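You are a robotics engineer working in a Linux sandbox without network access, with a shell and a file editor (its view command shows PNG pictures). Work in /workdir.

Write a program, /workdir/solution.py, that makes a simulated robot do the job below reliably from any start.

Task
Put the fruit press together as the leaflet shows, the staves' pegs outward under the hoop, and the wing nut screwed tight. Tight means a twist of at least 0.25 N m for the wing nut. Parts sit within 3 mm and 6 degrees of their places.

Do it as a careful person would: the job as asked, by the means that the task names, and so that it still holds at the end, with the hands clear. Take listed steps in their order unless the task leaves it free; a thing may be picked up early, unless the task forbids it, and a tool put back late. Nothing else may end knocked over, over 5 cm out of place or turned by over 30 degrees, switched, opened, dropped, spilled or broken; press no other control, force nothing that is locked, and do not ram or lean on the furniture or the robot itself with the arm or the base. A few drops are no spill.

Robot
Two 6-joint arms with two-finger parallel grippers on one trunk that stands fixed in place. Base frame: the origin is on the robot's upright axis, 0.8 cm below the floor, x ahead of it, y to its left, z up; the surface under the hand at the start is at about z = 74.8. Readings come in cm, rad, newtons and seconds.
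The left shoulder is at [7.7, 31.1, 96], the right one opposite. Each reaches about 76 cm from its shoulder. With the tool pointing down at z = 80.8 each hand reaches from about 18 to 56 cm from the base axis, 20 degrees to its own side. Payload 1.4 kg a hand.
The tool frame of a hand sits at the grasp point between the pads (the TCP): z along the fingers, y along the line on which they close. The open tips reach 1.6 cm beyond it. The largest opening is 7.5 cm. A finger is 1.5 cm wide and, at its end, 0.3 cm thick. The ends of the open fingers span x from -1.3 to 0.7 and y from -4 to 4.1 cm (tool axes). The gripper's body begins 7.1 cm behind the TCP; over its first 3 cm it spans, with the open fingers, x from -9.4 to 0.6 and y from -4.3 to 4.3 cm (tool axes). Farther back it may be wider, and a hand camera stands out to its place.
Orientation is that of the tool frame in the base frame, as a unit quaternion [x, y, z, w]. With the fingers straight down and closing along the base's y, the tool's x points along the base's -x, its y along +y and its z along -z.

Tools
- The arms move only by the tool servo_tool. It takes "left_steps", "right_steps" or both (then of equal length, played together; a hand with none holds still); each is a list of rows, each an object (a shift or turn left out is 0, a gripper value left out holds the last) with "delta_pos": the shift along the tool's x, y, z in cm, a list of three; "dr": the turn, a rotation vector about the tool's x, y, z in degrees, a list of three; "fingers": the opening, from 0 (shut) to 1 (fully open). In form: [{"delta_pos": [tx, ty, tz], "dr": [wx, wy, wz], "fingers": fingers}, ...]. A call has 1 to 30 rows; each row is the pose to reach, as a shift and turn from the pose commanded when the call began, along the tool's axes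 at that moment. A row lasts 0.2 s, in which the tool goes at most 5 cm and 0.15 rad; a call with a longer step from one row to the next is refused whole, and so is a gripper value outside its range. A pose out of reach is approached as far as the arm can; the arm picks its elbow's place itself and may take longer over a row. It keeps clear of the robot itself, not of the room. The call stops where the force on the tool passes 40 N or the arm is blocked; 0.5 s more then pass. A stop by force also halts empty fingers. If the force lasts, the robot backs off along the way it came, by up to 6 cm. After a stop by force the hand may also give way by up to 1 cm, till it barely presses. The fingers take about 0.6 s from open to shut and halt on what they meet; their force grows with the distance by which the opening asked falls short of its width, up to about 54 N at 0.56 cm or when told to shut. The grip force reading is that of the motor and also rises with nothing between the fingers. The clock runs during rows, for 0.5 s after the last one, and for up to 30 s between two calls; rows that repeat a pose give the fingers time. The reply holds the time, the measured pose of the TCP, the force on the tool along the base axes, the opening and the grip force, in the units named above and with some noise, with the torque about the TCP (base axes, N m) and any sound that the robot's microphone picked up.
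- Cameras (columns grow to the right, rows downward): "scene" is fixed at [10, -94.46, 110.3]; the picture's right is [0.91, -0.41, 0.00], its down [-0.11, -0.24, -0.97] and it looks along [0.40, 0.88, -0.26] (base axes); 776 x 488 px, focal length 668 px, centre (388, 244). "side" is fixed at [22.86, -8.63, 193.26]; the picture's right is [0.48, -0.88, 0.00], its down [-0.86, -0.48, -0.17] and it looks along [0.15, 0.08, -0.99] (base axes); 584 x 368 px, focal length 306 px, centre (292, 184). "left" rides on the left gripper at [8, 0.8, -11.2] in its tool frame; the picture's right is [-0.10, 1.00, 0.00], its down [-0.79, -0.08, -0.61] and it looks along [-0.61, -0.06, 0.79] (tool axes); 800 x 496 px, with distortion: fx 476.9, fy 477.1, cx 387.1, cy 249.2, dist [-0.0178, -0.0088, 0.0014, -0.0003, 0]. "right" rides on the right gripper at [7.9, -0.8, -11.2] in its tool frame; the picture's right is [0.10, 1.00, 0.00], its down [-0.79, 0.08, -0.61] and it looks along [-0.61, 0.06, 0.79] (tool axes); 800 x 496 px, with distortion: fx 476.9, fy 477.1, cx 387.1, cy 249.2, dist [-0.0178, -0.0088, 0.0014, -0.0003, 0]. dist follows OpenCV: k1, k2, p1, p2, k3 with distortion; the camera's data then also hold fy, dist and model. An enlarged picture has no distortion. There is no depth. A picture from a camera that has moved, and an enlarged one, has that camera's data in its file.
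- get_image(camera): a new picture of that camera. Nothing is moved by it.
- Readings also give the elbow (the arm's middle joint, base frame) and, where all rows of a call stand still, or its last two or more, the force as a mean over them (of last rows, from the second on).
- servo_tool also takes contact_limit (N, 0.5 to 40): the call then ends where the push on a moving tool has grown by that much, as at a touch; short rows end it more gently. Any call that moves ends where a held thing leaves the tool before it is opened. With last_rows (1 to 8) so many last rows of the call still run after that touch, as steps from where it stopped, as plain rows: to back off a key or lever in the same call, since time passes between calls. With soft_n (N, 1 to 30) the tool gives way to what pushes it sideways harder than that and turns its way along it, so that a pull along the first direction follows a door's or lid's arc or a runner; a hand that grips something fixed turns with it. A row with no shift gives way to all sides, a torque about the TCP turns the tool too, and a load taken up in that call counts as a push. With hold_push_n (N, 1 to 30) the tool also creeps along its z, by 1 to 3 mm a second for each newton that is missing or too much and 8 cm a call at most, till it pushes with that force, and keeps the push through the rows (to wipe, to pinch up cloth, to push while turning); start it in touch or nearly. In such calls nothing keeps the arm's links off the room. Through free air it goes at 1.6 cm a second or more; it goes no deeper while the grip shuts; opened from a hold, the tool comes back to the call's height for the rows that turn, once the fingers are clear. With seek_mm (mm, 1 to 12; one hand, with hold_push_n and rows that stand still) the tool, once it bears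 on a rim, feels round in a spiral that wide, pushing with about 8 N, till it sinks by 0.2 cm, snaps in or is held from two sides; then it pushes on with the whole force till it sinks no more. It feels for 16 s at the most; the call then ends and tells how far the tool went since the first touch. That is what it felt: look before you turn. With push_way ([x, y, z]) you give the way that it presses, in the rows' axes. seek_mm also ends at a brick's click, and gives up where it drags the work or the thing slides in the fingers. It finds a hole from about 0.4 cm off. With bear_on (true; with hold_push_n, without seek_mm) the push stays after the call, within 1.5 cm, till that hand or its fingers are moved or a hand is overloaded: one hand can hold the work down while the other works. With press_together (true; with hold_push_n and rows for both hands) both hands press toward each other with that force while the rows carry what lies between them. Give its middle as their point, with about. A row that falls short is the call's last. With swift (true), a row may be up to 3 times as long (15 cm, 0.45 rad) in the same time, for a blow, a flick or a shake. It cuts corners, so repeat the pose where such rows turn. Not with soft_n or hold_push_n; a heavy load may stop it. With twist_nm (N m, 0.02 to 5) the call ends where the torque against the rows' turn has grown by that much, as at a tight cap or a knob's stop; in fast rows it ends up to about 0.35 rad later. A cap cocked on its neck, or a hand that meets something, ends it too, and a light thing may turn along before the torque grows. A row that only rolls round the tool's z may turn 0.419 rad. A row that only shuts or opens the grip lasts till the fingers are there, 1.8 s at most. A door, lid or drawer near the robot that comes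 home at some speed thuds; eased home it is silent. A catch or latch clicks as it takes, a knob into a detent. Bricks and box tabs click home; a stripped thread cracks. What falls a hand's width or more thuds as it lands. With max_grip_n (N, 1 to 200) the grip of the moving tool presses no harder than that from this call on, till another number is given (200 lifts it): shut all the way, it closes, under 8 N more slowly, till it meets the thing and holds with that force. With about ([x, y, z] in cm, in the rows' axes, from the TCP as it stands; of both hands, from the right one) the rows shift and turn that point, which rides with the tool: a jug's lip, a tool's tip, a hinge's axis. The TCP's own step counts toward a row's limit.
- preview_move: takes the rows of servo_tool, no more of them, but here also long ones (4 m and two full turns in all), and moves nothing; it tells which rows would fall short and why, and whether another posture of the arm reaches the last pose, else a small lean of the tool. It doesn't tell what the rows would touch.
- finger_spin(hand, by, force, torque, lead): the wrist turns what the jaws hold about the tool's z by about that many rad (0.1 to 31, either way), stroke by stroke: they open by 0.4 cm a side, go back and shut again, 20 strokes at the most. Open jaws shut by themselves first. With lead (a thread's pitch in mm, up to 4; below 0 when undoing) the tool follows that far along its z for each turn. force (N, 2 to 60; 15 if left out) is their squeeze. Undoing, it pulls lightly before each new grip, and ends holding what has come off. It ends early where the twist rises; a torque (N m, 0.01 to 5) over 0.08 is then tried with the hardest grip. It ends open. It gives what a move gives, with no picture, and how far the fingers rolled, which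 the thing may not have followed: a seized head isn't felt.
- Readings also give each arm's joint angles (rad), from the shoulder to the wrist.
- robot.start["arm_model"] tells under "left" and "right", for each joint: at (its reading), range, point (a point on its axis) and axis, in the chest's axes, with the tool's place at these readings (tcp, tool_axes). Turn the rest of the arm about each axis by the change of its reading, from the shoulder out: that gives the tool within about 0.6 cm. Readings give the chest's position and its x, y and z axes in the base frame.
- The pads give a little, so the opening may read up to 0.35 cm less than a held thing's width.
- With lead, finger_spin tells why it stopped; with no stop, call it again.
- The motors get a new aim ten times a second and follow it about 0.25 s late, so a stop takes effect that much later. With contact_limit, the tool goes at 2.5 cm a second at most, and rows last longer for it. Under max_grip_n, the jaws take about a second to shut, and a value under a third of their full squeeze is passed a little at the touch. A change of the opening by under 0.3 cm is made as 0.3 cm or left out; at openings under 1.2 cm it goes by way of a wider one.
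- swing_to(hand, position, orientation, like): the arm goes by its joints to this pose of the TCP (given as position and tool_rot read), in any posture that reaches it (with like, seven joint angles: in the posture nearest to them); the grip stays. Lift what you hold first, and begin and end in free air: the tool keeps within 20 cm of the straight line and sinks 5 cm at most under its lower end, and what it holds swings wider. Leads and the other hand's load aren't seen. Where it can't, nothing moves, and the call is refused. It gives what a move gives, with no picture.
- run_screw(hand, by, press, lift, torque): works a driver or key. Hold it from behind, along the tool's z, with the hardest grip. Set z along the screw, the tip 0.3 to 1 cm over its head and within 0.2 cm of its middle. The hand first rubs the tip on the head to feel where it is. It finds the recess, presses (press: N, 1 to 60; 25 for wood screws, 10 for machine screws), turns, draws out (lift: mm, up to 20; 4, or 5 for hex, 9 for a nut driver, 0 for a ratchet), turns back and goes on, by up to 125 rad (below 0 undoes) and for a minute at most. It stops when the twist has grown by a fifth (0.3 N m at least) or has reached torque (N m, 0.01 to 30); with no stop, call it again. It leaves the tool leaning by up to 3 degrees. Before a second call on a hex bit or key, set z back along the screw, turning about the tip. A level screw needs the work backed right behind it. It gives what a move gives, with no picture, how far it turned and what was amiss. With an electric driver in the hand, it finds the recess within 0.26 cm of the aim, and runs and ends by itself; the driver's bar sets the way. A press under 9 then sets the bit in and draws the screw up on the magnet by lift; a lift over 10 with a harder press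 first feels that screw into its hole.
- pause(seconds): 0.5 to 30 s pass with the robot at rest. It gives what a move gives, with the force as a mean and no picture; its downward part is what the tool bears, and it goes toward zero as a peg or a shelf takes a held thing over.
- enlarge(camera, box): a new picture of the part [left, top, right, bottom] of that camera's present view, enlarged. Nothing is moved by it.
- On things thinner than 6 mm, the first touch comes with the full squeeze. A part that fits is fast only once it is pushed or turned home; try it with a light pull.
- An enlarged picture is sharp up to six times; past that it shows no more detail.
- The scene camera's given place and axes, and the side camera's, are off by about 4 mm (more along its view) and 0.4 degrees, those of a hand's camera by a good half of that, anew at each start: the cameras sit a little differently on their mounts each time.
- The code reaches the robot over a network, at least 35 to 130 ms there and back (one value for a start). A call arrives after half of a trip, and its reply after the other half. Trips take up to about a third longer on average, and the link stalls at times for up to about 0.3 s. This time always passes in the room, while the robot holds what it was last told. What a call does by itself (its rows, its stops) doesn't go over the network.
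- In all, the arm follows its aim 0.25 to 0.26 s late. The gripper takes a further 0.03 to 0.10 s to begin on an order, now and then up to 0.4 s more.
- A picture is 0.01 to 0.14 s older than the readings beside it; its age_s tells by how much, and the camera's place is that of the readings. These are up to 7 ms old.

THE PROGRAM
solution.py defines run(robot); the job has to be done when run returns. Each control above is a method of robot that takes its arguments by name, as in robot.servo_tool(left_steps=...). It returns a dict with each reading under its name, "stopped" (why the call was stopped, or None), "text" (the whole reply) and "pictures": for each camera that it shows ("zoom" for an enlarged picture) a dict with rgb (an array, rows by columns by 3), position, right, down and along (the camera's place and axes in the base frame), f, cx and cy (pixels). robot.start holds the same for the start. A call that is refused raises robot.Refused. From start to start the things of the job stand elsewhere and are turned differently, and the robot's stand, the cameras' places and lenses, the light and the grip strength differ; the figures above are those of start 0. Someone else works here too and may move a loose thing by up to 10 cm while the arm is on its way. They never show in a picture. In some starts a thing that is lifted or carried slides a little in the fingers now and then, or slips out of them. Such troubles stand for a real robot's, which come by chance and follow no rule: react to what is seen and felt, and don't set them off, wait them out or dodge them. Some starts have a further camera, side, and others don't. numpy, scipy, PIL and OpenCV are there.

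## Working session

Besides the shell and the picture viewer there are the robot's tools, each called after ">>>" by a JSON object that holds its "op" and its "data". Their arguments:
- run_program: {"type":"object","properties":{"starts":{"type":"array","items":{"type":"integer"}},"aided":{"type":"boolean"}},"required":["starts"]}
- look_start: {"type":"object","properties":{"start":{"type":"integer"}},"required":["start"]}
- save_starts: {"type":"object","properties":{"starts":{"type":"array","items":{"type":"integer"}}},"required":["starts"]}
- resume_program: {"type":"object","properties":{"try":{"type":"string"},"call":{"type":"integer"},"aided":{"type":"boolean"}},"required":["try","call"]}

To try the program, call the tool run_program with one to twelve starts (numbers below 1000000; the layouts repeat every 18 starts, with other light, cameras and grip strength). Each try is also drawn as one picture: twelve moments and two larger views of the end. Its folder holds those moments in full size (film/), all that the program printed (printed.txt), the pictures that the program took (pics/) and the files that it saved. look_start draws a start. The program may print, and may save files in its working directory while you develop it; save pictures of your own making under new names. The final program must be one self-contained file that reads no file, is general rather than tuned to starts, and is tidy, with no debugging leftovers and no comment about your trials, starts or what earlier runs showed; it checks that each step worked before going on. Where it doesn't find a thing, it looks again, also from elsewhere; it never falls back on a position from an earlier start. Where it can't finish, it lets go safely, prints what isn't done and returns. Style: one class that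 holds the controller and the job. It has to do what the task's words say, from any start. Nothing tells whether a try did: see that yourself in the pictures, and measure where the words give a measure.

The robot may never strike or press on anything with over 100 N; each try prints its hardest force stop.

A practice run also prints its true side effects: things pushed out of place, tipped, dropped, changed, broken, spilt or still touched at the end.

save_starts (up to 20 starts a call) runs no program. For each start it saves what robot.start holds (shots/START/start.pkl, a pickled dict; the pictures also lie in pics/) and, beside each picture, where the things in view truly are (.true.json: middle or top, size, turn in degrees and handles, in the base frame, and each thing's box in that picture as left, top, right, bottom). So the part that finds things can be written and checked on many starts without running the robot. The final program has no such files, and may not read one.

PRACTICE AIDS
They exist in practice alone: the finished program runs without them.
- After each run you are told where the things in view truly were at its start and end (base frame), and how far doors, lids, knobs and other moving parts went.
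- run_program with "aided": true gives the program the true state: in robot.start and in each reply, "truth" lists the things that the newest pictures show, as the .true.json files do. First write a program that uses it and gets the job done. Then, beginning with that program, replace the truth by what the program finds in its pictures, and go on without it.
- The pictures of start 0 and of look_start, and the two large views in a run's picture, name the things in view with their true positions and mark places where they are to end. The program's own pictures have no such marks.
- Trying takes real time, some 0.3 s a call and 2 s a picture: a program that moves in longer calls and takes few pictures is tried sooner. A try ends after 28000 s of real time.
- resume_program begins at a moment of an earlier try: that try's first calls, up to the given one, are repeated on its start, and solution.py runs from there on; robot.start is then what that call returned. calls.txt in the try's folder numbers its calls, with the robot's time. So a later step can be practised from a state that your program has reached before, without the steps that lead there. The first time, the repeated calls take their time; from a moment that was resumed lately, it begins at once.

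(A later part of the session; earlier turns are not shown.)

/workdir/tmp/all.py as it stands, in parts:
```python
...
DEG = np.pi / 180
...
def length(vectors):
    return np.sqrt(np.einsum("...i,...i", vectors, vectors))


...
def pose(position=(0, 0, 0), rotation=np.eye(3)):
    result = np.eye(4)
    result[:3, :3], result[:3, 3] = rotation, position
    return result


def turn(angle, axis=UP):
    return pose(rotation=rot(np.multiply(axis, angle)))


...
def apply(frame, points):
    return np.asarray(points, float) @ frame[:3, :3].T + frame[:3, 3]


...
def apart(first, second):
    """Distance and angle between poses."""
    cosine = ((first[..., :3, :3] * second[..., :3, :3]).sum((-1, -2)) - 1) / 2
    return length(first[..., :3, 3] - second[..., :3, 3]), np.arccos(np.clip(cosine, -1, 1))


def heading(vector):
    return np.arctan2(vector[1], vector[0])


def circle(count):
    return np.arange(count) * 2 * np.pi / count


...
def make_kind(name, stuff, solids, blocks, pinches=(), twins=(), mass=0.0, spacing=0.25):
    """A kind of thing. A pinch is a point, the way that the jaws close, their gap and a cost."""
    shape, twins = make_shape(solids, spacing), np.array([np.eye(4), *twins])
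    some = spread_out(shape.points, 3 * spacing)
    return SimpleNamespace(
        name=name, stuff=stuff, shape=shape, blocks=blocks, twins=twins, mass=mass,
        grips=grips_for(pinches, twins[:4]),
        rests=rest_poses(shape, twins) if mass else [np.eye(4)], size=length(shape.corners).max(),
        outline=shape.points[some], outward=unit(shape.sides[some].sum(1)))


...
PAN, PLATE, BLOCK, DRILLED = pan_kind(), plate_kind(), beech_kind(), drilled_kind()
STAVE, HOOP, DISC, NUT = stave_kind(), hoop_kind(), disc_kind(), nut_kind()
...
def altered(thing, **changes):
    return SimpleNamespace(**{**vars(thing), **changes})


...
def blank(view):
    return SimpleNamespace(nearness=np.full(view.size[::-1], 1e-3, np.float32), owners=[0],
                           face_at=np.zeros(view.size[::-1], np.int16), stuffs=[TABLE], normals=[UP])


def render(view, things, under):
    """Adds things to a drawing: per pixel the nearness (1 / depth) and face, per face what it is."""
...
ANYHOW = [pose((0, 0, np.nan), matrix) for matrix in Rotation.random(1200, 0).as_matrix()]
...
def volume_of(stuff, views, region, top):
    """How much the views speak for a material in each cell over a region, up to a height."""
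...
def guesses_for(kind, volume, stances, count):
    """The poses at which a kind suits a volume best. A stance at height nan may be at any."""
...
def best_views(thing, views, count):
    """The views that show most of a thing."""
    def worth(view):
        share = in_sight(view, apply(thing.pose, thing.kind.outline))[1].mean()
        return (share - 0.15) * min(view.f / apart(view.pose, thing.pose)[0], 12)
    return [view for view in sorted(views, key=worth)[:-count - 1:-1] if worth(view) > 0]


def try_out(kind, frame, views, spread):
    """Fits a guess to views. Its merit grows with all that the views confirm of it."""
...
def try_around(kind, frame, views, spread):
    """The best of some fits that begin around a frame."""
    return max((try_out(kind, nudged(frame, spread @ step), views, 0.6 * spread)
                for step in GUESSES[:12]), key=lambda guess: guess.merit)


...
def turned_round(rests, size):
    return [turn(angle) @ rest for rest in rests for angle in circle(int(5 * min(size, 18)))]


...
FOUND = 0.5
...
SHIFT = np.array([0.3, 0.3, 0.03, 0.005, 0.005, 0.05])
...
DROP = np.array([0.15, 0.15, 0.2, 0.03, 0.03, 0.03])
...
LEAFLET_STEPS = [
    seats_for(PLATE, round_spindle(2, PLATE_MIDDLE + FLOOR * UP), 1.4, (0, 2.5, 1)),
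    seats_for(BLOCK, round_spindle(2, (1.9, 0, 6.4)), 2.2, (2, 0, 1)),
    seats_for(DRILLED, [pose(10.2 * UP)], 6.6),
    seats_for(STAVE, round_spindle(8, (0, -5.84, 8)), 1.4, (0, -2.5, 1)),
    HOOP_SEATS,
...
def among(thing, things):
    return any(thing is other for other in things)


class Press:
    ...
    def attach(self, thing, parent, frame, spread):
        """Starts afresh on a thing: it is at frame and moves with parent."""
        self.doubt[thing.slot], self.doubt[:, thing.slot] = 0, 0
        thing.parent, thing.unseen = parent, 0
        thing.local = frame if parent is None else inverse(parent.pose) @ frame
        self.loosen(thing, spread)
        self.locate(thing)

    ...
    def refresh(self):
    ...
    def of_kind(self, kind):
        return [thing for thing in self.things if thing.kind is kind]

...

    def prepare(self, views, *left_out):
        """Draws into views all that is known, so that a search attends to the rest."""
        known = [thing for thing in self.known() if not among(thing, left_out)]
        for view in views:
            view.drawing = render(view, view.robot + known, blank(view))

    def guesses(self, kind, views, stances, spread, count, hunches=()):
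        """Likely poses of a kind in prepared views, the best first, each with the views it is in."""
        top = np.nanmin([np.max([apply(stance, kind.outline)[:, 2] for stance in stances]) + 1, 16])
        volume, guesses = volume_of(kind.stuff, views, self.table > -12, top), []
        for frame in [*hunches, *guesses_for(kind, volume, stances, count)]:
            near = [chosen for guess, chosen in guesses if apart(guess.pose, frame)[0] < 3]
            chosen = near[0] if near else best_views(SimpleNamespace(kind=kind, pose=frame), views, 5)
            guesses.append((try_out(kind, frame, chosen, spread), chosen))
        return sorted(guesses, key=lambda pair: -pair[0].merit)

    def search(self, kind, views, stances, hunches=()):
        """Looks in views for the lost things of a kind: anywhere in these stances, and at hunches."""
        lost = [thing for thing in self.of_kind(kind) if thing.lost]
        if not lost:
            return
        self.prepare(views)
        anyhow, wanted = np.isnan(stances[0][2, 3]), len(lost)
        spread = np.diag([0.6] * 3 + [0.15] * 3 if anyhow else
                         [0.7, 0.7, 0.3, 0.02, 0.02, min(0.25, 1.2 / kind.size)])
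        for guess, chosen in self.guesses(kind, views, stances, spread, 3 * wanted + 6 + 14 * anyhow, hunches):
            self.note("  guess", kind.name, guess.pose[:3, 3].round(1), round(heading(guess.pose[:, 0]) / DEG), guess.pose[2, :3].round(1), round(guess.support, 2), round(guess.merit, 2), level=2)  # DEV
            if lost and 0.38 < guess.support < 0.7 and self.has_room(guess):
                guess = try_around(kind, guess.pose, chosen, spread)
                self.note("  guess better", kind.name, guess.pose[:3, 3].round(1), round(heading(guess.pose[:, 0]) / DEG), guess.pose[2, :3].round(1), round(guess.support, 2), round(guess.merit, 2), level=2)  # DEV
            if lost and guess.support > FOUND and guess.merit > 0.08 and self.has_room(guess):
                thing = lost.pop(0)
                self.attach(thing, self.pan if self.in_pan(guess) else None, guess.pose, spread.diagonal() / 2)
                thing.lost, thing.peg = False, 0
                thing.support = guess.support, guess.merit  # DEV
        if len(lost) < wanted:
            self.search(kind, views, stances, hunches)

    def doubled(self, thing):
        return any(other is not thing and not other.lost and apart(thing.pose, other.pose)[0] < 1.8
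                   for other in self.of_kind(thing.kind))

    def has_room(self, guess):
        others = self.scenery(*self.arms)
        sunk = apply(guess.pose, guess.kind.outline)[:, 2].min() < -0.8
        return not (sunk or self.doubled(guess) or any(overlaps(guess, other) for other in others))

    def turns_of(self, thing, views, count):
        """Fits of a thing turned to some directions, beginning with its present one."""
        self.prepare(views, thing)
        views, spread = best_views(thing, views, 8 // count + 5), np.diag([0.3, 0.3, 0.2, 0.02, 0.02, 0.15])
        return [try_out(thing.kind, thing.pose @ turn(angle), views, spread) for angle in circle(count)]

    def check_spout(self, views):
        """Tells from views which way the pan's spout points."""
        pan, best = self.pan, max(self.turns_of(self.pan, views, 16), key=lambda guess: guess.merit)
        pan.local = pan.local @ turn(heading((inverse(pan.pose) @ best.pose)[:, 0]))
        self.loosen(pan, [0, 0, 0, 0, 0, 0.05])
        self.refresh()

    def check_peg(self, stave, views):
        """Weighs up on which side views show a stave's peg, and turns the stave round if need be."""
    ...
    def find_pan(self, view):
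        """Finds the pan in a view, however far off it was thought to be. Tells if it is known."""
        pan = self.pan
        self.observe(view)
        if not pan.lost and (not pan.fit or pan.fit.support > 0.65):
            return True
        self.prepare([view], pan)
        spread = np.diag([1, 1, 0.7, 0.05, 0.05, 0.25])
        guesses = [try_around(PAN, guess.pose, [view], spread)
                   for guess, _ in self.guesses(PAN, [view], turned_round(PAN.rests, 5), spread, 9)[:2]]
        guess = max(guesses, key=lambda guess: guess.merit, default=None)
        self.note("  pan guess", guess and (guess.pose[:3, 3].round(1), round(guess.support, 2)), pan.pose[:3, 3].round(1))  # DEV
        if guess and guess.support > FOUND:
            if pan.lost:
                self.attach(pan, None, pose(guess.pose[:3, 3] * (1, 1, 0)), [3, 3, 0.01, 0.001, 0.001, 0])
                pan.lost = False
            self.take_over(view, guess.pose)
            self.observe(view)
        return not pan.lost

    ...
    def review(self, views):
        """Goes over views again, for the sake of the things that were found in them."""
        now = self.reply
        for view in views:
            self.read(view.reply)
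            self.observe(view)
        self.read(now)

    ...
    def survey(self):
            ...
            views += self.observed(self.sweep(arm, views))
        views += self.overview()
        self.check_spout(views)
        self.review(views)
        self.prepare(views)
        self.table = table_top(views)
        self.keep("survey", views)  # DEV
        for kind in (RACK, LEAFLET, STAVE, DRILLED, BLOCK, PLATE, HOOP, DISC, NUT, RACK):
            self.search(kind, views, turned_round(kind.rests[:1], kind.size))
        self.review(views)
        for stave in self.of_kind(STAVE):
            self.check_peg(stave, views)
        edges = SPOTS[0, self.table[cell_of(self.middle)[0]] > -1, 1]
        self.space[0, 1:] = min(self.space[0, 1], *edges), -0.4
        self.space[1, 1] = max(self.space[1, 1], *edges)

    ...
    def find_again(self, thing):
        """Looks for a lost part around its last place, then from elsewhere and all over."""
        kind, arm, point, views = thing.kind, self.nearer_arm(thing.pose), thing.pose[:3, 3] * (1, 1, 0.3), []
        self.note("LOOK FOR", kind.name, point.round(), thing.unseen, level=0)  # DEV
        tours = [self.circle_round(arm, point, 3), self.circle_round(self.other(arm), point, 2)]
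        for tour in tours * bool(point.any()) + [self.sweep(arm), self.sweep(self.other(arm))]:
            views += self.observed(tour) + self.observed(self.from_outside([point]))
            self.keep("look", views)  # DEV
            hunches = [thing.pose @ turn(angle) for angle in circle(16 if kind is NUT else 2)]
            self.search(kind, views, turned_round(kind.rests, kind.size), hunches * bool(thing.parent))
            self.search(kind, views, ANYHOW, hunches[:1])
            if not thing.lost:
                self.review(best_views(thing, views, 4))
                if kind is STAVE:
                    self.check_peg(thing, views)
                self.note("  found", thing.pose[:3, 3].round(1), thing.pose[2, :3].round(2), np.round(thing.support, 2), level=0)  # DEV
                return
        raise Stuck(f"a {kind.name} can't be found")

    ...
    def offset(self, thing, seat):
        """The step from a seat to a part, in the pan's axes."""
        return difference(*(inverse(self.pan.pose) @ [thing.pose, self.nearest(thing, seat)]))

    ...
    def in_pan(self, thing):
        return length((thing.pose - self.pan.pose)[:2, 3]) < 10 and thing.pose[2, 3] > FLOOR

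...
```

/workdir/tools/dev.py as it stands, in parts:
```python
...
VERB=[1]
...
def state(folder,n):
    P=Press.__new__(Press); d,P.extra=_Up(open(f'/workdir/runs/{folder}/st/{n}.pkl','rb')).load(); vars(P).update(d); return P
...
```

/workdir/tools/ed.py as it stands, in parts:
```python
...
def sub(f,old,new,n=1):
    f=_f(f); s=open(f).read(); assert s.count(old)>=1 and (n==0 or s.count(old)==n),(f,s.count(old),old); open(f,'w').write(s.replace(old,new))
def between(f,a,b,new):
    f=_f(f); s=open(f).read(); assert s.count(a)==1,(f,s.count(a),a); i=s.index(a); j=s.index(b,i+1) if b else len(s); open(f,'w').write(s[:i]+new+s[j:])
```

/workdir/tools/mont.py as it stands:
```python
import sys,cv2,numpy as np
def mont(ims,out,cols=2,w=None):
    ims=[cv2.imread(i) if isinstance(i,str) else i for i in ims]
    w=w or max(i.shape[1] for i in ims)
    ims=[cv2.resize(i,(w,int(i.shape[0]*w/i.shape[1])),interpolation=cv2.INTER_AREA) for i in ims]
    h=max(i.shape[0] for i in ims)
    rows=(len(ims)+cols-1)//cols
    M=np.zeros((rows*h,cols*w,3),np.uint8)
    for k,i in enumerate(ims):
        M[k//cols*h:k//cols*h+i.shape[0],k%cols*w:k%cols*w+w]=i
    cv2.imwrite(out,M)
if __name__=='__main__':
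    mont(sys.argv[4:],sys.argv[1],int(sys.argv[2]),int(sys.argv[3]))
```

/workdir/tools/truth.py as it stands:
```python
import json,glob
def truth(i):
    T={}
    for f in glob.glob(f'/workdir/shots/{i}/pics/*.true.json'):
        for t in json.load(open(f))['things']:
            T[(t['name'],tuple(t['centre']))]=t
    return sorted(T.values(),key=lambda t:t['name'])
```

```bash
cd /workdir && sed -n 130,365p src/d_vision.py
```

```text
        owners.append([id(thing)] * len(shape.faces))
        stuffs.append(shape.stuffs)
        normals.append(shape.normals @ thing.pose[:3, :3].T)
        first += len(shape.faces)
    return SimpleNamespace(nearness=nearness, face_at=face_at, owners=np.concatenate(owners),
                           stuffs=np.concatenate(stuffs), normals=np.concatenate(normals))


def visible_edges(view, drawing, thing):
    """The edge points of a thing that should show, with the materials on either side."""
    shape = thing.kind.shape
    eye = apply(inverse(thing.pose), view.pose[:3, 3])
    front = np.einsum("nij,nj->ni", shape.sides, eye - shape.points) > 0
    sharp = (shape.sides[:, 0] * shape.sides[:, 1]).sum(1) < 0.6
    chosen = np.flatnonzero((front[:, 0] != front[:, 1]) | (sharp & front.all(1)))
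    points = shape.points[chosen]
    pixels, depths = project(view, apply(thing.pose, points))
    run = project(view, apply(thing.pose, points + 0.01 * shape.ways[chosen]))[0] - pixels
    across = unit(run[:, ::-1] * (1, -1))
    keep = inside(view, pixels, 4) & (depths > 2) & (length(run) * depths / view.f > 0.002)
    beside = pixels[:, None] + np.array([-1.6, 1.6, -4, 4])[:, None] * across[:, None]
    faces = pick_pixels(drawing.face_at, beside)
    gaps = 1 / pick_pixels(drawing.nearness, beside) - depths[:, None]
    own = drawing.owners[faces] == id(thing)
    keep &= (gaps[:, :2].max(1) > -0.05 - 2 * depths / view.f) & own[:, :2].any(1)
    keep &= ~(~own & (gaps < -0.6)).any(1)
    stuffs, normals = drawing.stuffs[faces[:, :2]], drawing.normals[faces[:, :2]]
    keep &= (stuffs[:, 0] != stuffs[:, 1]) | ((normals[:, 0] * normals[:, 1]).sum(1) < 0.85)
    return SimpleNamespace(points=points[keep], across=across[keep], stuffs=stuffs[keep],
                           index=chosen[keep],  # DEV
                           own=own[keep, :2], share=keep.sum() / max(len(keep), 1))


def find_steps(view, edges, pixels, reach):
    """Across each edge point, within reach pixels: where the colour steps, and how aptly."""
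    offsets = np.arange(-reach - 3, reach + 4)
    line = pixels[:, None] + offsets[:, None] * edges.across[:, None]
    along = (edges.across[:, ::-1] * (1, -1))[:, None]
    values = sum(cv2.remap(view.image, (line + k * along).astype(np.float32), None, cv2.INTER_LINEAR,
                           borderMode=cv2.BORDER_REPLICATE) / np.float32(3) for k in (-1.5, 0, 1.5))
    tone, slope = tones(values) - view.table, length(values[:, 2:] - values[:, :-2])
    before, here, after = slope[:, 1:-3], slope[:, 2:-2], slope[:, 3:-1]
    contrast = here / (length(values[:, 3:-3]) + 40)
    vague = 0.1 + 0.4 * np.clip(np.abs(tone[..., 0] + 0.05) / 0.6 - 1.1, 0, 1)
    suits = [np.maximum(likeness(tone[:, window], edges.stuffs[:, [side]]) ** 0.6,
                        vague[:, window] + 0.17 * ~edges.own[:, [side]])
             for side, window in enumerate((np.s_[1:-5], np.s_[5:-1]))]
    worth = contrast ** 2 / (contrast ** 2 + 0.08 ** 2) * np.minimum(suits[0] * suits[1] * 2, 1)
    shift = 0.5 * (after - before) / np.maximum(2 * here - before - after, 1e-3)
    return offsets[3:-3] + np.clip(shift, -0.5, 0.5), worth * ((here >= before) & (here > after))


def fit_edges(view, frame, edges, doubt):
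    """Fits the edges of a thing at frame, whose place against the camera has covariance doubt.

    Gives the step that the thing should take, what the picture alone says of it (an information
    matrix and vector), and the share of the edges that were found.
    """
    points = apply(frame, edges.points)
    pixels, depths = project(view, points)
    inward = -((pixels - view.centre) * edges.across).sum(1)
    push = (np.c_[view.f * edges.across, inward] / depths[:, None]) @ view.pose[:3, :3].T
    slopes = np.c_[push, np.cross(points - frame[:3, 3], push)]
    grain = max(1.0, 0.035 * view.f / depths.mean())
    unsure = np.percentile(np.sqrt(((slopes @ doubt) * slopes).sum(1)), 90)
    reach = int(min(2.5 * unsure + 3 * grain + 1, 60))
    places, worth = find_steps(view, edges, pixels, reach)
    root, trust, step = np.linalg.cholesky(doubt), inverse(doubt), np.zeros(6)
    some, scale = np.arange(0, len(points), len(points) // 200 + 1), 1.2
    while scale * unsure > 1.5 * grain:
        blur = max(grain, scale * unsure / 4)
        field = ndimage.gaussian_filter1d(worth[some], blur, axis=1, mode="constant") * 2.5 * blur
        field = np.pad(field / (field + 0.5), ((0, 0), (1, 1)))
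        tries = step + scale * GUESSES @ root.T
        cells = np.clip(tries @ slopes[some].T + reach + 1.5, 0, 2 * reach + 2).astype(int)
        merit = field[np.arange(len(some)), cells].mean(1) - 0.003 * ((tries @ trust) * tries).sum(1)
        step, scale = tries[merit.argmax()], scale * 0.6
    for blur in np.array([2, 1.5, 1.2, 1, 1]) * grain:
        belief = worth * np.exp(-0.5 * ((places - (slopes @ step)[:, None]) / blur) ** 2)
        found = 1.25 * belief.max(1) / (belief.max(1) + 0.25)
        weighted = slopes.T * found / blur ** 2 / max(3, found.sum() / 80)
        information = weighted @ slopes
        pull = weighted @ places[np.arange(len(points)), belief.argmax(1)]
        step = np.linalg.solve(information + trust, pull)
    plain = np.where(edges.stuffs[:, 0] == edges.stuffs[:, 1], 0.25, 1)
    peg = (found - 0.4) @ (edges.own & (edges.stuffs == PEG)).any(1) / 20
    return SimpleNamespace(step=step, information=information, pull=pull, peg=peg,
                           found=found, miss=places[np.arange(len(points)), belief.argmax(1)], slopes=slopes,  # DEV
                           support=np.average(found, weights=plain), weight=edges.share * plain.mean())


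def in_sight(view, points):
    """The pixels of points, and which of them nothing in the view's drawing hides."""
    pixels, depths = project(view, points)
    shown = inside(view, pixels) & (depths > 3)
    shown[shown] = pick_pixels(view.drawing.nearness, pixels[shown]) * depths[shown] < 1
    return pixels, shown


def evidence(view, stuff):
    """At half size: how much a view speaks for a material, not the table or what is drawn."""
    tone = tones(view.image[::2, ::2]) - view.table
    drawn = view.drawing.stuffs[view.drawing.face_at[::2, ::2]]
    suits, known = likeness(tone, stuff), np.maximum(likeness(tone, TABLE), likeness(tone, drawn))
    return (suits - known) / (suits + known + 0.05)


# ---------------------------------------------------------------- searching

CELL = 0.6
CORNER, CELLS = np.array([12, -72, 0.3]), np.array([132, 240, 26])
SPOTS = CORNER + CELL * np.moveaxis(np.indices((*CELLS[:2], 1)), 0, -1)[:, :, 0]
ANYHOW = [pose((0, 0, np.nan), matrix) for matrix in Rotation.random(1200, 0).as_matrix()]


def cell_of(points):
    cells = np.clip(np.rint((points - CORNER) / CELL), 0, CELLS - 1).astype(np.int32)
    return tuple(np.moveaxis(cells, -1, 0))


def table_top(views):
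    """For each column of cells, how far it is inside the table's edges."""
    green = np.zeros(CELLS[:2], bool)
    for view in views:
        pixels, shown = in_sight(view, SPOTS)
        green |= shown & (likeness(tones(pick_pixels(view.image, pixels)) - view.table, TABLE) > 0.4)
    patches = ndimage.label(ndimage.binary_opening(green, iterations=6))[0]
    areas = np.bincount(patches.ravel(), patches.ravel() > 0)
    outline = cv2.convexHull(np.argwhere(areas[patches.T] > 0.05 * areas.max()))
    top = cv2.fillConvexPoly(np.zeros(green.shape, np.uint8), outline, 1)
    return CELL * (ndimage.distance_transform_edt(top) - ndimage.distance_transform_edt(1 - top))


def volume_of(stuff, views, region, top):
    """How much the views speak for a material in each cell over a region, up to a height."""
    points = CORNER + CELL * np.argwhere(region[..., None] & (np.arange(CELLS[2]) * CELL < top + 1))
    votes, counts = np.zeros((2, len(points)))
    for view in views:
        pixels, shown = in_sight(view, points)
        if not shown.any():
            continue
        slop = 0.15 * view.f / np.median(length(points[shown][::20] - view.pose[:3, 3]))
        picture = cv2.dilate(evidence(view, stuff), None, iterations=int(slop + 0.5))
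        vote = pick_pixels(picture, pixels[shown] / 2)
        votes[shown] += np.minimum(vote, 2 * vote)
        counts += shown
        open_ = votes > -4.5
        points, votes, counts = points[open_], votes[open_], counts[open_]
    volume = np.full(CELLS, -1, np.float32)
    volume[cell_of(points)] = np.maximum(votes / (counts + 0.5), -1)
    return volume


def guesses_for(kind, volume, stances, count):
    """The poses at which a kind suits a volume best. A stance at height nan may be at any."""
    some = spread_out(kind.outline, kind.size / 3.5 if kind.mass else 2)
    outline, outward, found = kind.outline[some], kind.outward[some], []
    good = np.argwhere(volume > max(volume.max() - 0.8, -0.5))
    good = CORNER + CELL * good[np.argsort(-volume[tuple(good.T)])]
    for stance in stances:
        inner, outer = ((outline + k * outward) @ stance[:3, :3].T for k in (-0.3, 1.4))
        seeds = good - inner[np.abs(inner[:, 2] - 1).argmin()]
        if np.isnan(stance[2, 3]):
            seeds = seeds[:600:2]
        else:
            seeds = seeds[np.abs(seeds[:, 2] - stance[2, 3]) <= CELL / 2][:3000]
            seeds[:, 2] = stance[2, 3]
            inner, outer = (points[np.abs(points[:, 2] + stance[2, 3] - 7) < 8]
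                            for points in (inner, outer))
        scores = volume[cell_of(seeds[:, None] + inner[:8])].mean(1)
        seeds = seeds[np.argsort(-scores)[:60 + len(seeds) // 3]]
        scores = volume[cell_of(seeds[:, None] + inner)].mean(1) \
            - 0.6 * volume[cell_of(seeds[:, None] + outer)].mean(1)
        for _ in range(min(count, len(seeds))):
            found.append((scores.max(), pose(seeds[scores.argmax()], stance[:3, :3])))
            scores[length(seeds - seeds[scores.argmax()]) < 1.5] = -9
    guesses = []
    for score, frame in sorted(found, key=lambda pair: -pair[0]):
        if score < 0.1 or len(guesses) == count:
            break
        distance, angle = apart(np.reshape(guesses, (-1, 1, 4, 4)), frame @ kind.twins)
        if (distance[:, 0] < 2).sum() < 3 and not ((distance < 2) & (angle < 0.6)).any():
            guesses.append(frame)
    return guesses


def best_views(thing, views, count):
    """The views that show most of a thing."""
    def worth(view):
        share = in_sight(view, apply(thing.pose, thing.kind.outline))[1].mean()
        return (share - 0.15) * min(view.f / apart(view.pose, thing.pose)[0], 12)
    return [view for view in sorted(views, key=worth)[:-count - 1:-1] if worth(view) > 0]


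def try_out(kind, frame, views, spread):
    """Fits a guess to views. Its merit grows with all that the views confirm of it."""
    guess = SimpleNamespace(kind=kind, pose=frame, merit=-1.0, support=0.0)
    wobble = np.diag([0.2] * 3 + [0.005] * 3) ** 2
    for scale in (1, 0.6, 0.3):
        doubt, results = spread @ spread.T * scale ** 2, [(0, 1e-3, 0)]
        for view in (cropped(view, guess) for view in views):
            drawing = render(view, [guess], view.drawing)
            edges = visible_edges(view, drawing, guess)
            if len(edges.points) > 20:
                fit = fit_edges(view, guess.pose, edges, doubt + wobble)
                gain = doubt @ inverse(np.eye(6) + fit.information @ (doubt + wobble))
                guess.pose = nudged(guess.pose, gain @ fit.pull)
                doubt = doubt - gain @ fit.information @ doubt
                covered = drawing.face_at[::2, ::2] >= len(view.drawing.owners)
                colour = evidence(view, kind.stuff)[covered].sum() / (covered.sum() + 1)
                results.append((fit.support + 0.3 * min(colour - 0.3, 0), fit.weight, fit.peg))
        supports, weights, pegs = np.transpose(results)
        guess.peg = pegs @ (supports > FOUND)
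        guess.pegs = pegs[1:] * (supports[1:] > FOUND)  # DEV
        guess.support, guess.merit = np.average(supports, weights=weights), (supports - 0.35) @ weights
        if guess.support < 0.5 - 0.2 * scale:
            break
    return guess


def try_around(kind, frame, views, spread):
    """The best of some fits that begin around a frame."""
    return max((try_out(kind, nudged(frame, spread @ step), views, 0.6 * spread)
                for step in GUESSES[:12]), key=lambda guess: guess.merit)


def overlaps(thing, other):
    """Tells whether a thing would lie in another one. The fixed things have hollows."""
    points = apply(inverse(other.pose) @ thing.pose, thing.kind.outline - 0.4 * thing.kind.outward)
    return (distance_to(other.kind.blocks, points) < 0).mean() > (0.02 if other.kind.mass else 0.3)


def turned_round(rests, size):
    return [turn(angle) @ rest for rest in rests for angle in circle(int(5 * min(size, 18)))]
```

```bash
cd /workdir && grep "^\[992|" runs/030_start96/log.txt | cut -c1-150 | awk 'NR<=6 || /better/ || /peg|found/' ; cat src/i_plan.py
```

```text
[992|627|303]    follow right [  4. -11.   0.  -0.  -3.  -1.] [ -1. -41.  19. -24. -16.  -9.] [-0.11  0.19  0.39]
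[992|628|303]    fits [('pan', 0.57, 0.2)]
[992|629|304]    fits [('pan', 0.71, 0.23)]
[992|630|305]    fits [('pan', 0.51, 0.14)]
[992|630|306] CHECKPOINT look 630
[992|630|306]   guess stave [38.1  0.   7.8] -109 [-0.  0.  1.] 0.44 0.1
[992|630|306]   guess better stave [40.5  1.6  5.1] -94 [0. 0. 1.] 0.44 0.09
[992|630|306]   guess better stave [38.4  3.5  7.9] 121 [ 0.   0.2 -1. ] 0.66 0.38
[992|630|309]   peg 0.08 1.0 -0.92
[992|630|309]   found [40.4  0.9  8.4] [-0.62  0.12  0.78] [0.81 0.86]
    # ------------------------------------------------------------ planning a carry

    def reach_costs(self, arm, sites, grips):
        """For each site (a part's last poses on its way there) and grip, how awkward that is."""
        low = np.einsum("sj,gjc->sgc", sites[:, -1, 2], grips.tools @ HAND_CORNERS.T).min(2)
        slant = 1 + sites[:, -1, 2] @ grips.tools[:, :, 2].T
        liked = 0.36 if grips is PAN.grips else 0
        costs = np.where((low > 0) & (slant < 1.05), grips.costs + 4 * np.abs(slant - liked), np.inf)
        for frames in (inverse(arm.base.pose) @ sites).swapaxes(0, 1):
            site, grip = np.nonzero(np.isfinite(costs))
            joints = backward(arm.chain, frames[site] @ grips.tools[grip]) - arm.offsets.local
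            room = slack(arm.chain, joints)
            strain = 7 * np.maximum(0.18 - room, 0) + 0.05 * joints[:, 5] ** 2 + 0.17 * joints[:, 0] ** 2
            costs[site, grip] += np.where(room > 0.05, strain, np.inf)
        return costs

    def openings(self, arm, thing, site, tools, gap, obstacles):
        """For grips of a part at a site, the best opening of the jaws and the room that it leaves."""
        part = SimpleNamespace(kind=thing.kind, pose=site[-1])
        empty = np.array([raised(site[-1], height) for height in (0, 1.5, HOVER)])
        empty, laden = (self.postures(arm, frames[:, None] @ tools).reshape(-1, 6)
                        for frames in (empty, site))
        carrying = self.clearance(arm, laden, gap, obstacles).reshape(-1, len(tools)).min(0)
        gaps = np.minimum(gap + np.array([0.7, 1.3, 2.4]), FULL_GAP)
        rooms = np.array([self.clearance(arm, empty, opening, obstacles + [part])
                          .reshape(-1, len(tools)).min(0) for opening in gaps])
        best = (rooms + 0.03 * gaps[:, None]).argmax(0)
        return gaps[best], np.minimum(rooms.max(0), carrying)

    def crowding(self, arm, thing, site, reachable, obstacles):
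        """For the grips that are in reach at a site, the cost of what stands in their way."""
        grips, costs = thing.kind.grips, np.zeros(len(reachable))
        for gap in set(grips.gaps[reachable]):
            chosen = reachable & (grips.gaps == gap)
            room = self.openings(arm, thing, site, grips.tools[chosen], gap, obstacles)[1]
            costs[chosen] = np.where(room > 0.1, 4 * np.maximum(0.9 - room, 0) ** 2, np.inf)
        return costs

    def free_sites(self, thing, keep_off=(), rests=None):
        """Sites on the table where a part can be put down for a while, the roomiest first."""
        kind, sites = thing.kind, []
        spots = (CORNER + 3 * CELL * np.argwhere(self.table[::3, ::3, None] > 1 + kind.size)) * (1, 1, 0)
        room = self.table[cell_of(spots)[:2]]
        for other in [*self.scenery(thing, *self.arms), *keep_off]:
            for height in (0.5, 3):
                points = apply(inverse(other.pose), spots + height * UP)
                room = np.minimum(room, distance_to(other.kind.blocks, points))
        near, far = np.sort([length(spots - self.foot(arm)) for arm in self.arms], 0)
        aside = np.maximum(np.abs(spots[:, 1] - self.middle[1]) - 38, 0)
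        handy, shared = 20 - 0.15 * np.abs(near - 33) - 0.3 * aside, 70 - 0.6 * far
        for k, rest in enumerate(rests or (kind.rests[:1] if upright(thing) else kind.rests)):
            spare = room - length(apply(rest, kind.outline)[:, :2]).max()
            for liking, count in ((handy, 5 if k else 15), (shared, 2 if k else 5)):
                worth = (np.minimum(spare, 6) + liking) * (spare > 1.5) * (near < 50 + kind.size)
                for _ in range(count):
                    if worth.any():
                        spot = spots[worth.argmax()]
                        worth *= np.interp(length(spots - spot), (5.9, 6, 40), (0, 0.88, 1))
                        sites += [over(pose(spot) @ turn(angle) @ rest) for angle in circle(12)]
        return sites

    def plan(self, thing, goals, stops):
        """The first carry of the cheapest way to one of the goals, perhaps by some stops."""
        grips = thing.kind.grips
        starts = [over(thing.pose @ twin) for twin in thing.kind.twins]
        obstacles, sites = self.scenery(thing, *self.arms), np.array(starts + goals + stops)
        costs = np.stack([self.reach_costs(arm, sites, grips) for arm in self.arms], 1)
        for hand, arm in enumerate(self.arms):
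            far = length(np.array(goals)[:, -1, :3, 3] - self.foot(arm))
            if np.ptp(far) < 13:
                costs[len(starts):len(starts + goals), hand] += 0.5 * (far.max() - far)[:, None]
        costs += 2 * thing.fumbled * self.chance.random(costs.shape[1:])
        checked = set()
        while len(checked) < 160:
            total, steps = cheapest_chain(costs.reshape(len(sites), -1), len(starts), len(goals))
            steps = [(site, *divmod(choice, len(grips.gaps))) for site, choice in steps]
            unchecked = {step[:2] for step in steps} - checked
            if not unchecked:
                break
            for site, hand in unchecked:
                extra = self.crowding(self.arms[hand], thing, sites[site],
                                      np.isfinite(costs[site, hand]), obstacles)
                extra[np.isfinite(extra)] *= site < len(starts + goals)
                costs[site, hand] += extra
            checked |= unchecked
        if unchecked or not steps:
            return SimpleNamespace(cost=np.inf)
        (start, hand, grip), (end, _, _) = steps[:2]
        text = [(self.arms[h].name[0], sites[s][-1][:2, 3].round(0).tolist(), round(np.arccos(-(sites[s][-1] @ grips.tools[g])[2, 2].clip(-1, 1)) / DEG), float(grips.gaps[g])) for s, h, g in steps]  # DEV
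        return SimpleNamespace(arm=self.arms[hand], thing=thing, twin=thing.kind.twins[start],
                               text=text,  # DEV
                               grip=grips.tools[grip], gap=grips.gaps[grip], site=sites[end],
                               goal=end - len(starts) if len(steps) == 2 else None, cost=total)

    def best_carry(self, things, goals):
        """The carry that best gets one of some parts toward one of the goals."""
        carries = [self.plan(thing, goals, []) for thing in things]
        for thing in things:
            if min(carry.cost for carry in carries) > 2.5 * CARRY_COST:
                carries.append(self.plan(thing, goals, self.free_sites(thing)))
        carry = min(carries, key=lambda carry: carry.cost)
        if np.isinf(carry.cost):
            return None
        self.note("plan", carry.thing.kind.name, round(carry.cost, 1), carry.text)  # DEV
        return carry
```

```bash
cd /workdir && cat > tmp/t.py <<'E'
from dev import *
VERB[0]=2
for f,n in (('029_start94',590),('030_start96',630)):
    P=state(f,n); P.robot=None; views=P.extra; print(len(views),P.pan.pose[:3,3],heading(P.pan.pose[:,0])/DEG,[t.kind.name for t in P.things if t.parent is P.pan])
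    P.pan.lost=True
    P.search(PAN,views,turned_round(PAN.rests,PAN.size))
    print(P.pan.lost,P.pan.pose[:3,3],heading(P.pan.pose[:,0])/DEG)
E
./py tmp/t.py
```

```text
5 [34.718 -5.362  0.005] 82.3612726672442 ['drilled block', 'hoop', 'half plate', 'beech block', 'half plate', 'beech block', 'stave', 'stave', 'stave', 'stave', 'stave', 'stave', 'stave', 'stave']
  guess pan [34.7 -5.3 -0. ] 82 [ 0. -0.  1.] 0.31 -0.05
  guess pan [34.7 -5.3 -0.1] 82 [-0. -0.  1.] 0.3 -0.07
  guess pan [34.7 -5.4 -0.1] 139 [-0.  0.  1.] 0.25 -0.14
  guess pan [34.7 -5.4  0. ] -156 [0. 0. 1.] 0.25 -0.14
  guess pan [35.2 -5.4  0. ] -88 [0. 0. 1.] 0.2 -0.21
  guess pan [35.4 -6.7  0.3] 144 [-0.  0.  1.] 0.19 -0.22
  guess pan [38.1 -5.1 -0.3] -49 [-0. -0.  1.] 0.13 -0.27
  guess pan [36.1 -8.  -0.5] -164 [0. 0. 1.] 0.14 -0.3
  guess pan [35.8 -9.  -0.3] 98 [-0. -0.  1.] 0.15 -0.3
True [34.718 -5.362  0.005] 82.3612726672442
5 [33.507  0.136  0.006] -15.251254949523181 ['drilled block', 'hoop', 'half plate', 'beech block', 'half plate', 'beech block', 'stave', 'stave', 'stave', 'stave', 'stave', 'stave', 'stave', 'stave']
  guess pan [33.5  0.1  0. ] -15 [-0.  0.  1.] 0.28 -0.15
  guess pan [33.5  0.2 -0. ] -106 [ 0. -0.  1.] 0.25 -0.22
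  guess pan [33.5  0.1  0. ] -158 [0. 0. 1.] 0.21 -0.32
  guess pan [33.5  0.2 -0.1] 137 [ 0. -0.  1.] 0.19 -0.37
  guess pan [33.8  1.2 -0.6] -39 [-0.  0.  1.] 0.14 -0.49
  guess pan [31.8 -1.5  0.2] 102 [0. 0. 1.] 0.11 -0.5
  guess pan [33.3 -2.5 -0.1] -139 [0. 0. 1.] 0.11 -0.52
  guess pan [34.4 -1.6  0.3] 169 [0. 0. 1.] 0.11 -0.53
  guess pan [35.  -0.4 -0.3] -144 [0. 0. 1.] 0.11 -0.56
True [33.507  0.136  0.006] -15.251254949523181
```

```bash
cd /workdir && cat tools/ed.py && cat > tmp/e.py <<'E'
from ed import *
sub('c',"blocks=blocks, twins=twins, mass=mass,","blocks=blocks, twins=twins, mass=mass, riders=(),")
sub('d',"""guess = SimpleNamespace(kind=kind, pose=frame, merit=-1.0, support=0.0)""","""guess = SimpleNamespace(kind=kind, pose=frame, views=views, spread=spread)""")
sub('d',"""            drawing = render(view, [guess], view.drawing)
""","""            riders = [altered(rider, pose=guess.pose @ rider.local) for rider in kind.riders]
            drawing = render(view, [guess] + riders, view.drawing)
""")
sub('d',"covered = drawing.face_at[::2, ::2] >= len(view.drawing.owners)","covered = drawing.owners[drawing.face_at[::2, ::2]] == id(guess)")
between('h','    def prepare(self','    def doubled(self','''    def prepare(self, views, *left_out):
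        """Draws into views all that is known, so that a search attends to the rest."""
        known = [thing for thing in self.known()
                 if not among(thing, left_out) and not among(thing.parent, left_out)]
        for view in views:
            view.drawing = render(view, view.robot + known, blank(view))

    def laden(self, kind):
        """A kind as it now looks: the pan with the parts that ride in it."""
        riders = [part for part in self.things if part.parent is self.pan and not part.lost]
        return altered(kind, riders=riders) if kind is PAN else kind

    def likely_poses(self, kind, views, stances, count):
        """Where the colours in prepared views speak for a kind, in one of some stances."""
        top = np.nanmin([np.max([apply(stance, kind.outline)[:, 2] for stance in stances]) + 1, 16])
        volume = volume_of(kind.stuff, views, self.table > -12, top)
        return guesses_for(kind, volume, stances, count)

    def guesses(self, kind, views, frames, spread):
        """Fits of a kind that begin at some frames, each to the prepared views that show it best."""
        guesses = []
        for frame in frames:
            near = [guess.views for guess in guesses if apart(guess.pose, frame)[0] < 3]
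            near.append(best_views(SimpleNamespace(kind=kind, pose=frame), views, 5))
            guesses.append(try_out(self.laden(kind), frame, near[0], np.diag(spread)))
        return sorted(guesses, key=lambda guess: -guess.merit)

    def search(self, kind, views, anyhow=False):
        """Looks in views for the lost things of a kind, upright on the table or lying anyhow."""
        lost = [thing for thing in self.of_kind(kind) if thing.lost]
        if not lost:
            return
        self.prepare(views)
        wanted, stances = len(lost), turned_round(kind.rests[:None if anyhow else 1], kind.size)
        guesses = self.guesses(kind, views, self.likely_poses(kind, views, stances, 3 * wanted + 6),
                               [0.7, 0.7, 0.3, 0.02, 0.02, min(0.25, 1.2 / kind.size)])
        if anyhow:
            hunches = [thing.pose @ turn(angle) for thing in lost if thing.parent
                       for angle in circle(16 if kind is NUT else 2)]
            guesses += self.guesses(kind, views, hunches, 1.5 * DROP + SHIFT * (0, 0, 0, 0, 0, 3))
            frames = self.likely_poses(kind, views, ANYHOW, 3 * wanted + 20)
            frames += [thing.pose for thing in lost]
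            guesses += [altered(guess, merit=0.85 * guess.merit)
                        for guess in self.guesses(kind, views, frames, [0.6] * 3 + [0.15] * 3)]
        for guess in sorted(guesses, key=lambda guess: -guess.merit):
            self.note("  guess", kind.name, guess.pose[:3, 3].round(1), round(heading(guess.pose[:, 0]) / DEG), guess.pose[2, :3].round(1), round(guess.support, 2), round(guess.merit, 2), guess.spread[3, 3], level=2 if lost else 4)  # DEV
            if lost and 0.38 < guess.support < 0.7 and self.has_room(guess):
                guess = try_around(guess.kind, guess.pose, guess.views, guess.spread)
                self.note("  guess better", kind.name, guess.pose[:3, 3].round(1), round(heading(guess.pose[:, 0]) / DEG), guess.pose[2, :3].round(1), round(guess.support, 2), round(guess.merit, 2), level=2)  # DEV
            if lost and guess.support > FOUND and guess.merit > 0.08 and self.has_room(guess):
                thing = lost.pop(np.argmin([apart(thing.pose, guess.pose)[0] for thing in lost]))
                self.attach(thing, self.pan if self.in_pan(guess) else None, guess.pose,
                            guess.spread.diagonal() / 2)
                thing.lost, thing.peg = False, 0
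                thing.support = guess.support, guess.merit  # DEV
        if len(lost) < wanted:
            self.refresh()
            self.search(kind, views, anyhow)

''')
sub('h',"return [try_out(thing.kind, thing.pose @ turn(angle), views, spread) for angle in circle(count)]","""return [try_out(self.laden(thing.kind), thing.pose @ turn(angle), views, spread)
                for angle in circle(count)]""")
between('h',"        spread = np.diag([1, 1, 0.7, 0.05, 0.05, 0.25])\n","        guess = max(guesses, key","""        frames = self.likely_poses(PAN, [view], turned_round(PAN.rests, 5), 9)
        guesses = [try_around(guess.kind, guess.pose, [view], guess.spread)
                   for guess in self.guesses(PAN, [view], frames, [1, 1, 0.7, 0.05, 0.05, 0.25])[:2]]
""")
sub('h',"self.search(kind, views, turned_round(kind.rests[:1], kind.size))","self.search(kind, views)")
between('h',"            hunches = [thing.pose @ turn(angle) for angle in circle(16 if kind is NUT else 2)]\n            self.search(kind, views, turned","                self.note(\"  found\"","""            sought = [part for part in self.of_kind(kind) if part.lost]
            self.search(kind, views, anyhow=kind is not PAN)
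            for part in sought:
                if not part.lost:
                    self.review(best_views(part, views, 4))
                    if kind is STAVE:
                        self.check_peg(part, views)
                    elif kind is PAN:
                        self.check_spout(views)
            if not thing.lost:
""")
E
./py tmp/e.py; cat > tmp/t.py <<'E'
from dev import *
VERB[0]=2
for f,n in (('029_start94',590),('030_start96',630)):
    P=state(f,n); P.robot=None; views=P.extra
    P.pan.lost=True; t=time.time()
    P.search(PAN,views); P.check_spout(views)
    print(P.pan.lost,P.pan.pose[:3,3],heading(P.pan.pose[:,0])/DEG,time.time()-t)
P=state('030_start96',630); P.robot=None; t=time.time(); P.search(STAVE,P.extra,True); print(time.time()-t)
for t in P.of_kind(STAVE):
    o=min((P.offset(t,s) for s in LEAFLET_STEPS[3]),key=lambda o:length(o[:3])); print(t.pose[:3,3].round(1),(o*[1,1,1,57,57,57]).round(2),t.lost)
E
./py tmp/t.py; grep -n "search(\|guesses(" exp/*.py tools/*.py | cut -c1-140
```

```text
"""tiny edit helper: sub(file, old, new), between(file, start, end, new)"""
import glob
def _f(f): return glob.glob(f'/workdir/src/{f}*.py')[0] if len(f)<3 else f
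def sub(f,old,new,n=1):
    f=_f(f); s=open(f).read(); assert s.count(old)>=1 and (n==0 or s.count(old)==n),(f,s.count(old),old); open(f,'w').write(s.replace(old,new))
def between(f,a,b,new):
    f=_f(f); s=open(f).read(); assert s.count(a)==1,(f,s.count(a),a); i=s.index(a); j=s.index(b,i+1) if b else len(s); open(f,'w').write(s[:i]+new+s[j:])
  guess pan [34.7 -5.3 -0. ] 82 [ 0. -0.  1.] 0.72 0.19 0.02
False [34.728 -5.328 -0.027] 82.28554721469843 5.506095886230469
  guess pan [33.5  0.1  0. ] -15 [-0.  0.  1.] 0.61 0.23 0.02
  guess better pan [33.5  0.1 -0. ] -15 [-0.  0.  1.] 0.61 0.24
False [33.515  0.144 -0.013] -15.272499814471146 10.999505281448364
  guess stave [40.4  0.9  8.4] -100 [ 0.6 -0.1  0.8] 0.81 0.73 0.15
  guess stave [38.2  3.   8.2] 120 [-0.  -0.1  1. ] 0.71 0.42 0.045
3.2392728328704834
[30.6  5.2  8. ] [-0.04 -0.02  0.04  0.11  0.06 -0.44] False
[36.3 -4.9  8. ] [-0.1   0.04  0.03 -0.25 -0.27 -0.01] False
[35.   5.8  8.1] [-0.05  0.01  0.05  0.19  0.06 -0.36] False
[28.4 -2.7  8.1] [-0.06  0.    0.05 -0.03 -0.28  0.3 ] False
[40.4  0.9  8.4] [   0.56    2.55    0.43  -10.4   -57.81 -167.44] False
[27.8  1.6  8.1] [-0.04 -0.04  0.05 -0.2  -0.06 -0.12] False
[32.  -5.3  8.1] [-0.03  0.16  0.05 -1.94 -0.67 -0.16] False
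[38.2  3.   8.2] [-0.4  -0.1   0.16  2.08 -4.73  0.27] False
exp/t_detect.py:6:        P.search(kind, V, turned_round(kind.rests[:1], kind.size))
exp/t_surv.py:4:    for kind in (RACK, LEAFLET, STAVE, DRILLED, BLOCK, PLATE, HOOP, DISC, NUT): P.search(kind,views,turned_round(kind.rests[
exp/x3.py:15:            m=re.search(r'\(row (\d+): ([^;]*);',t)
```

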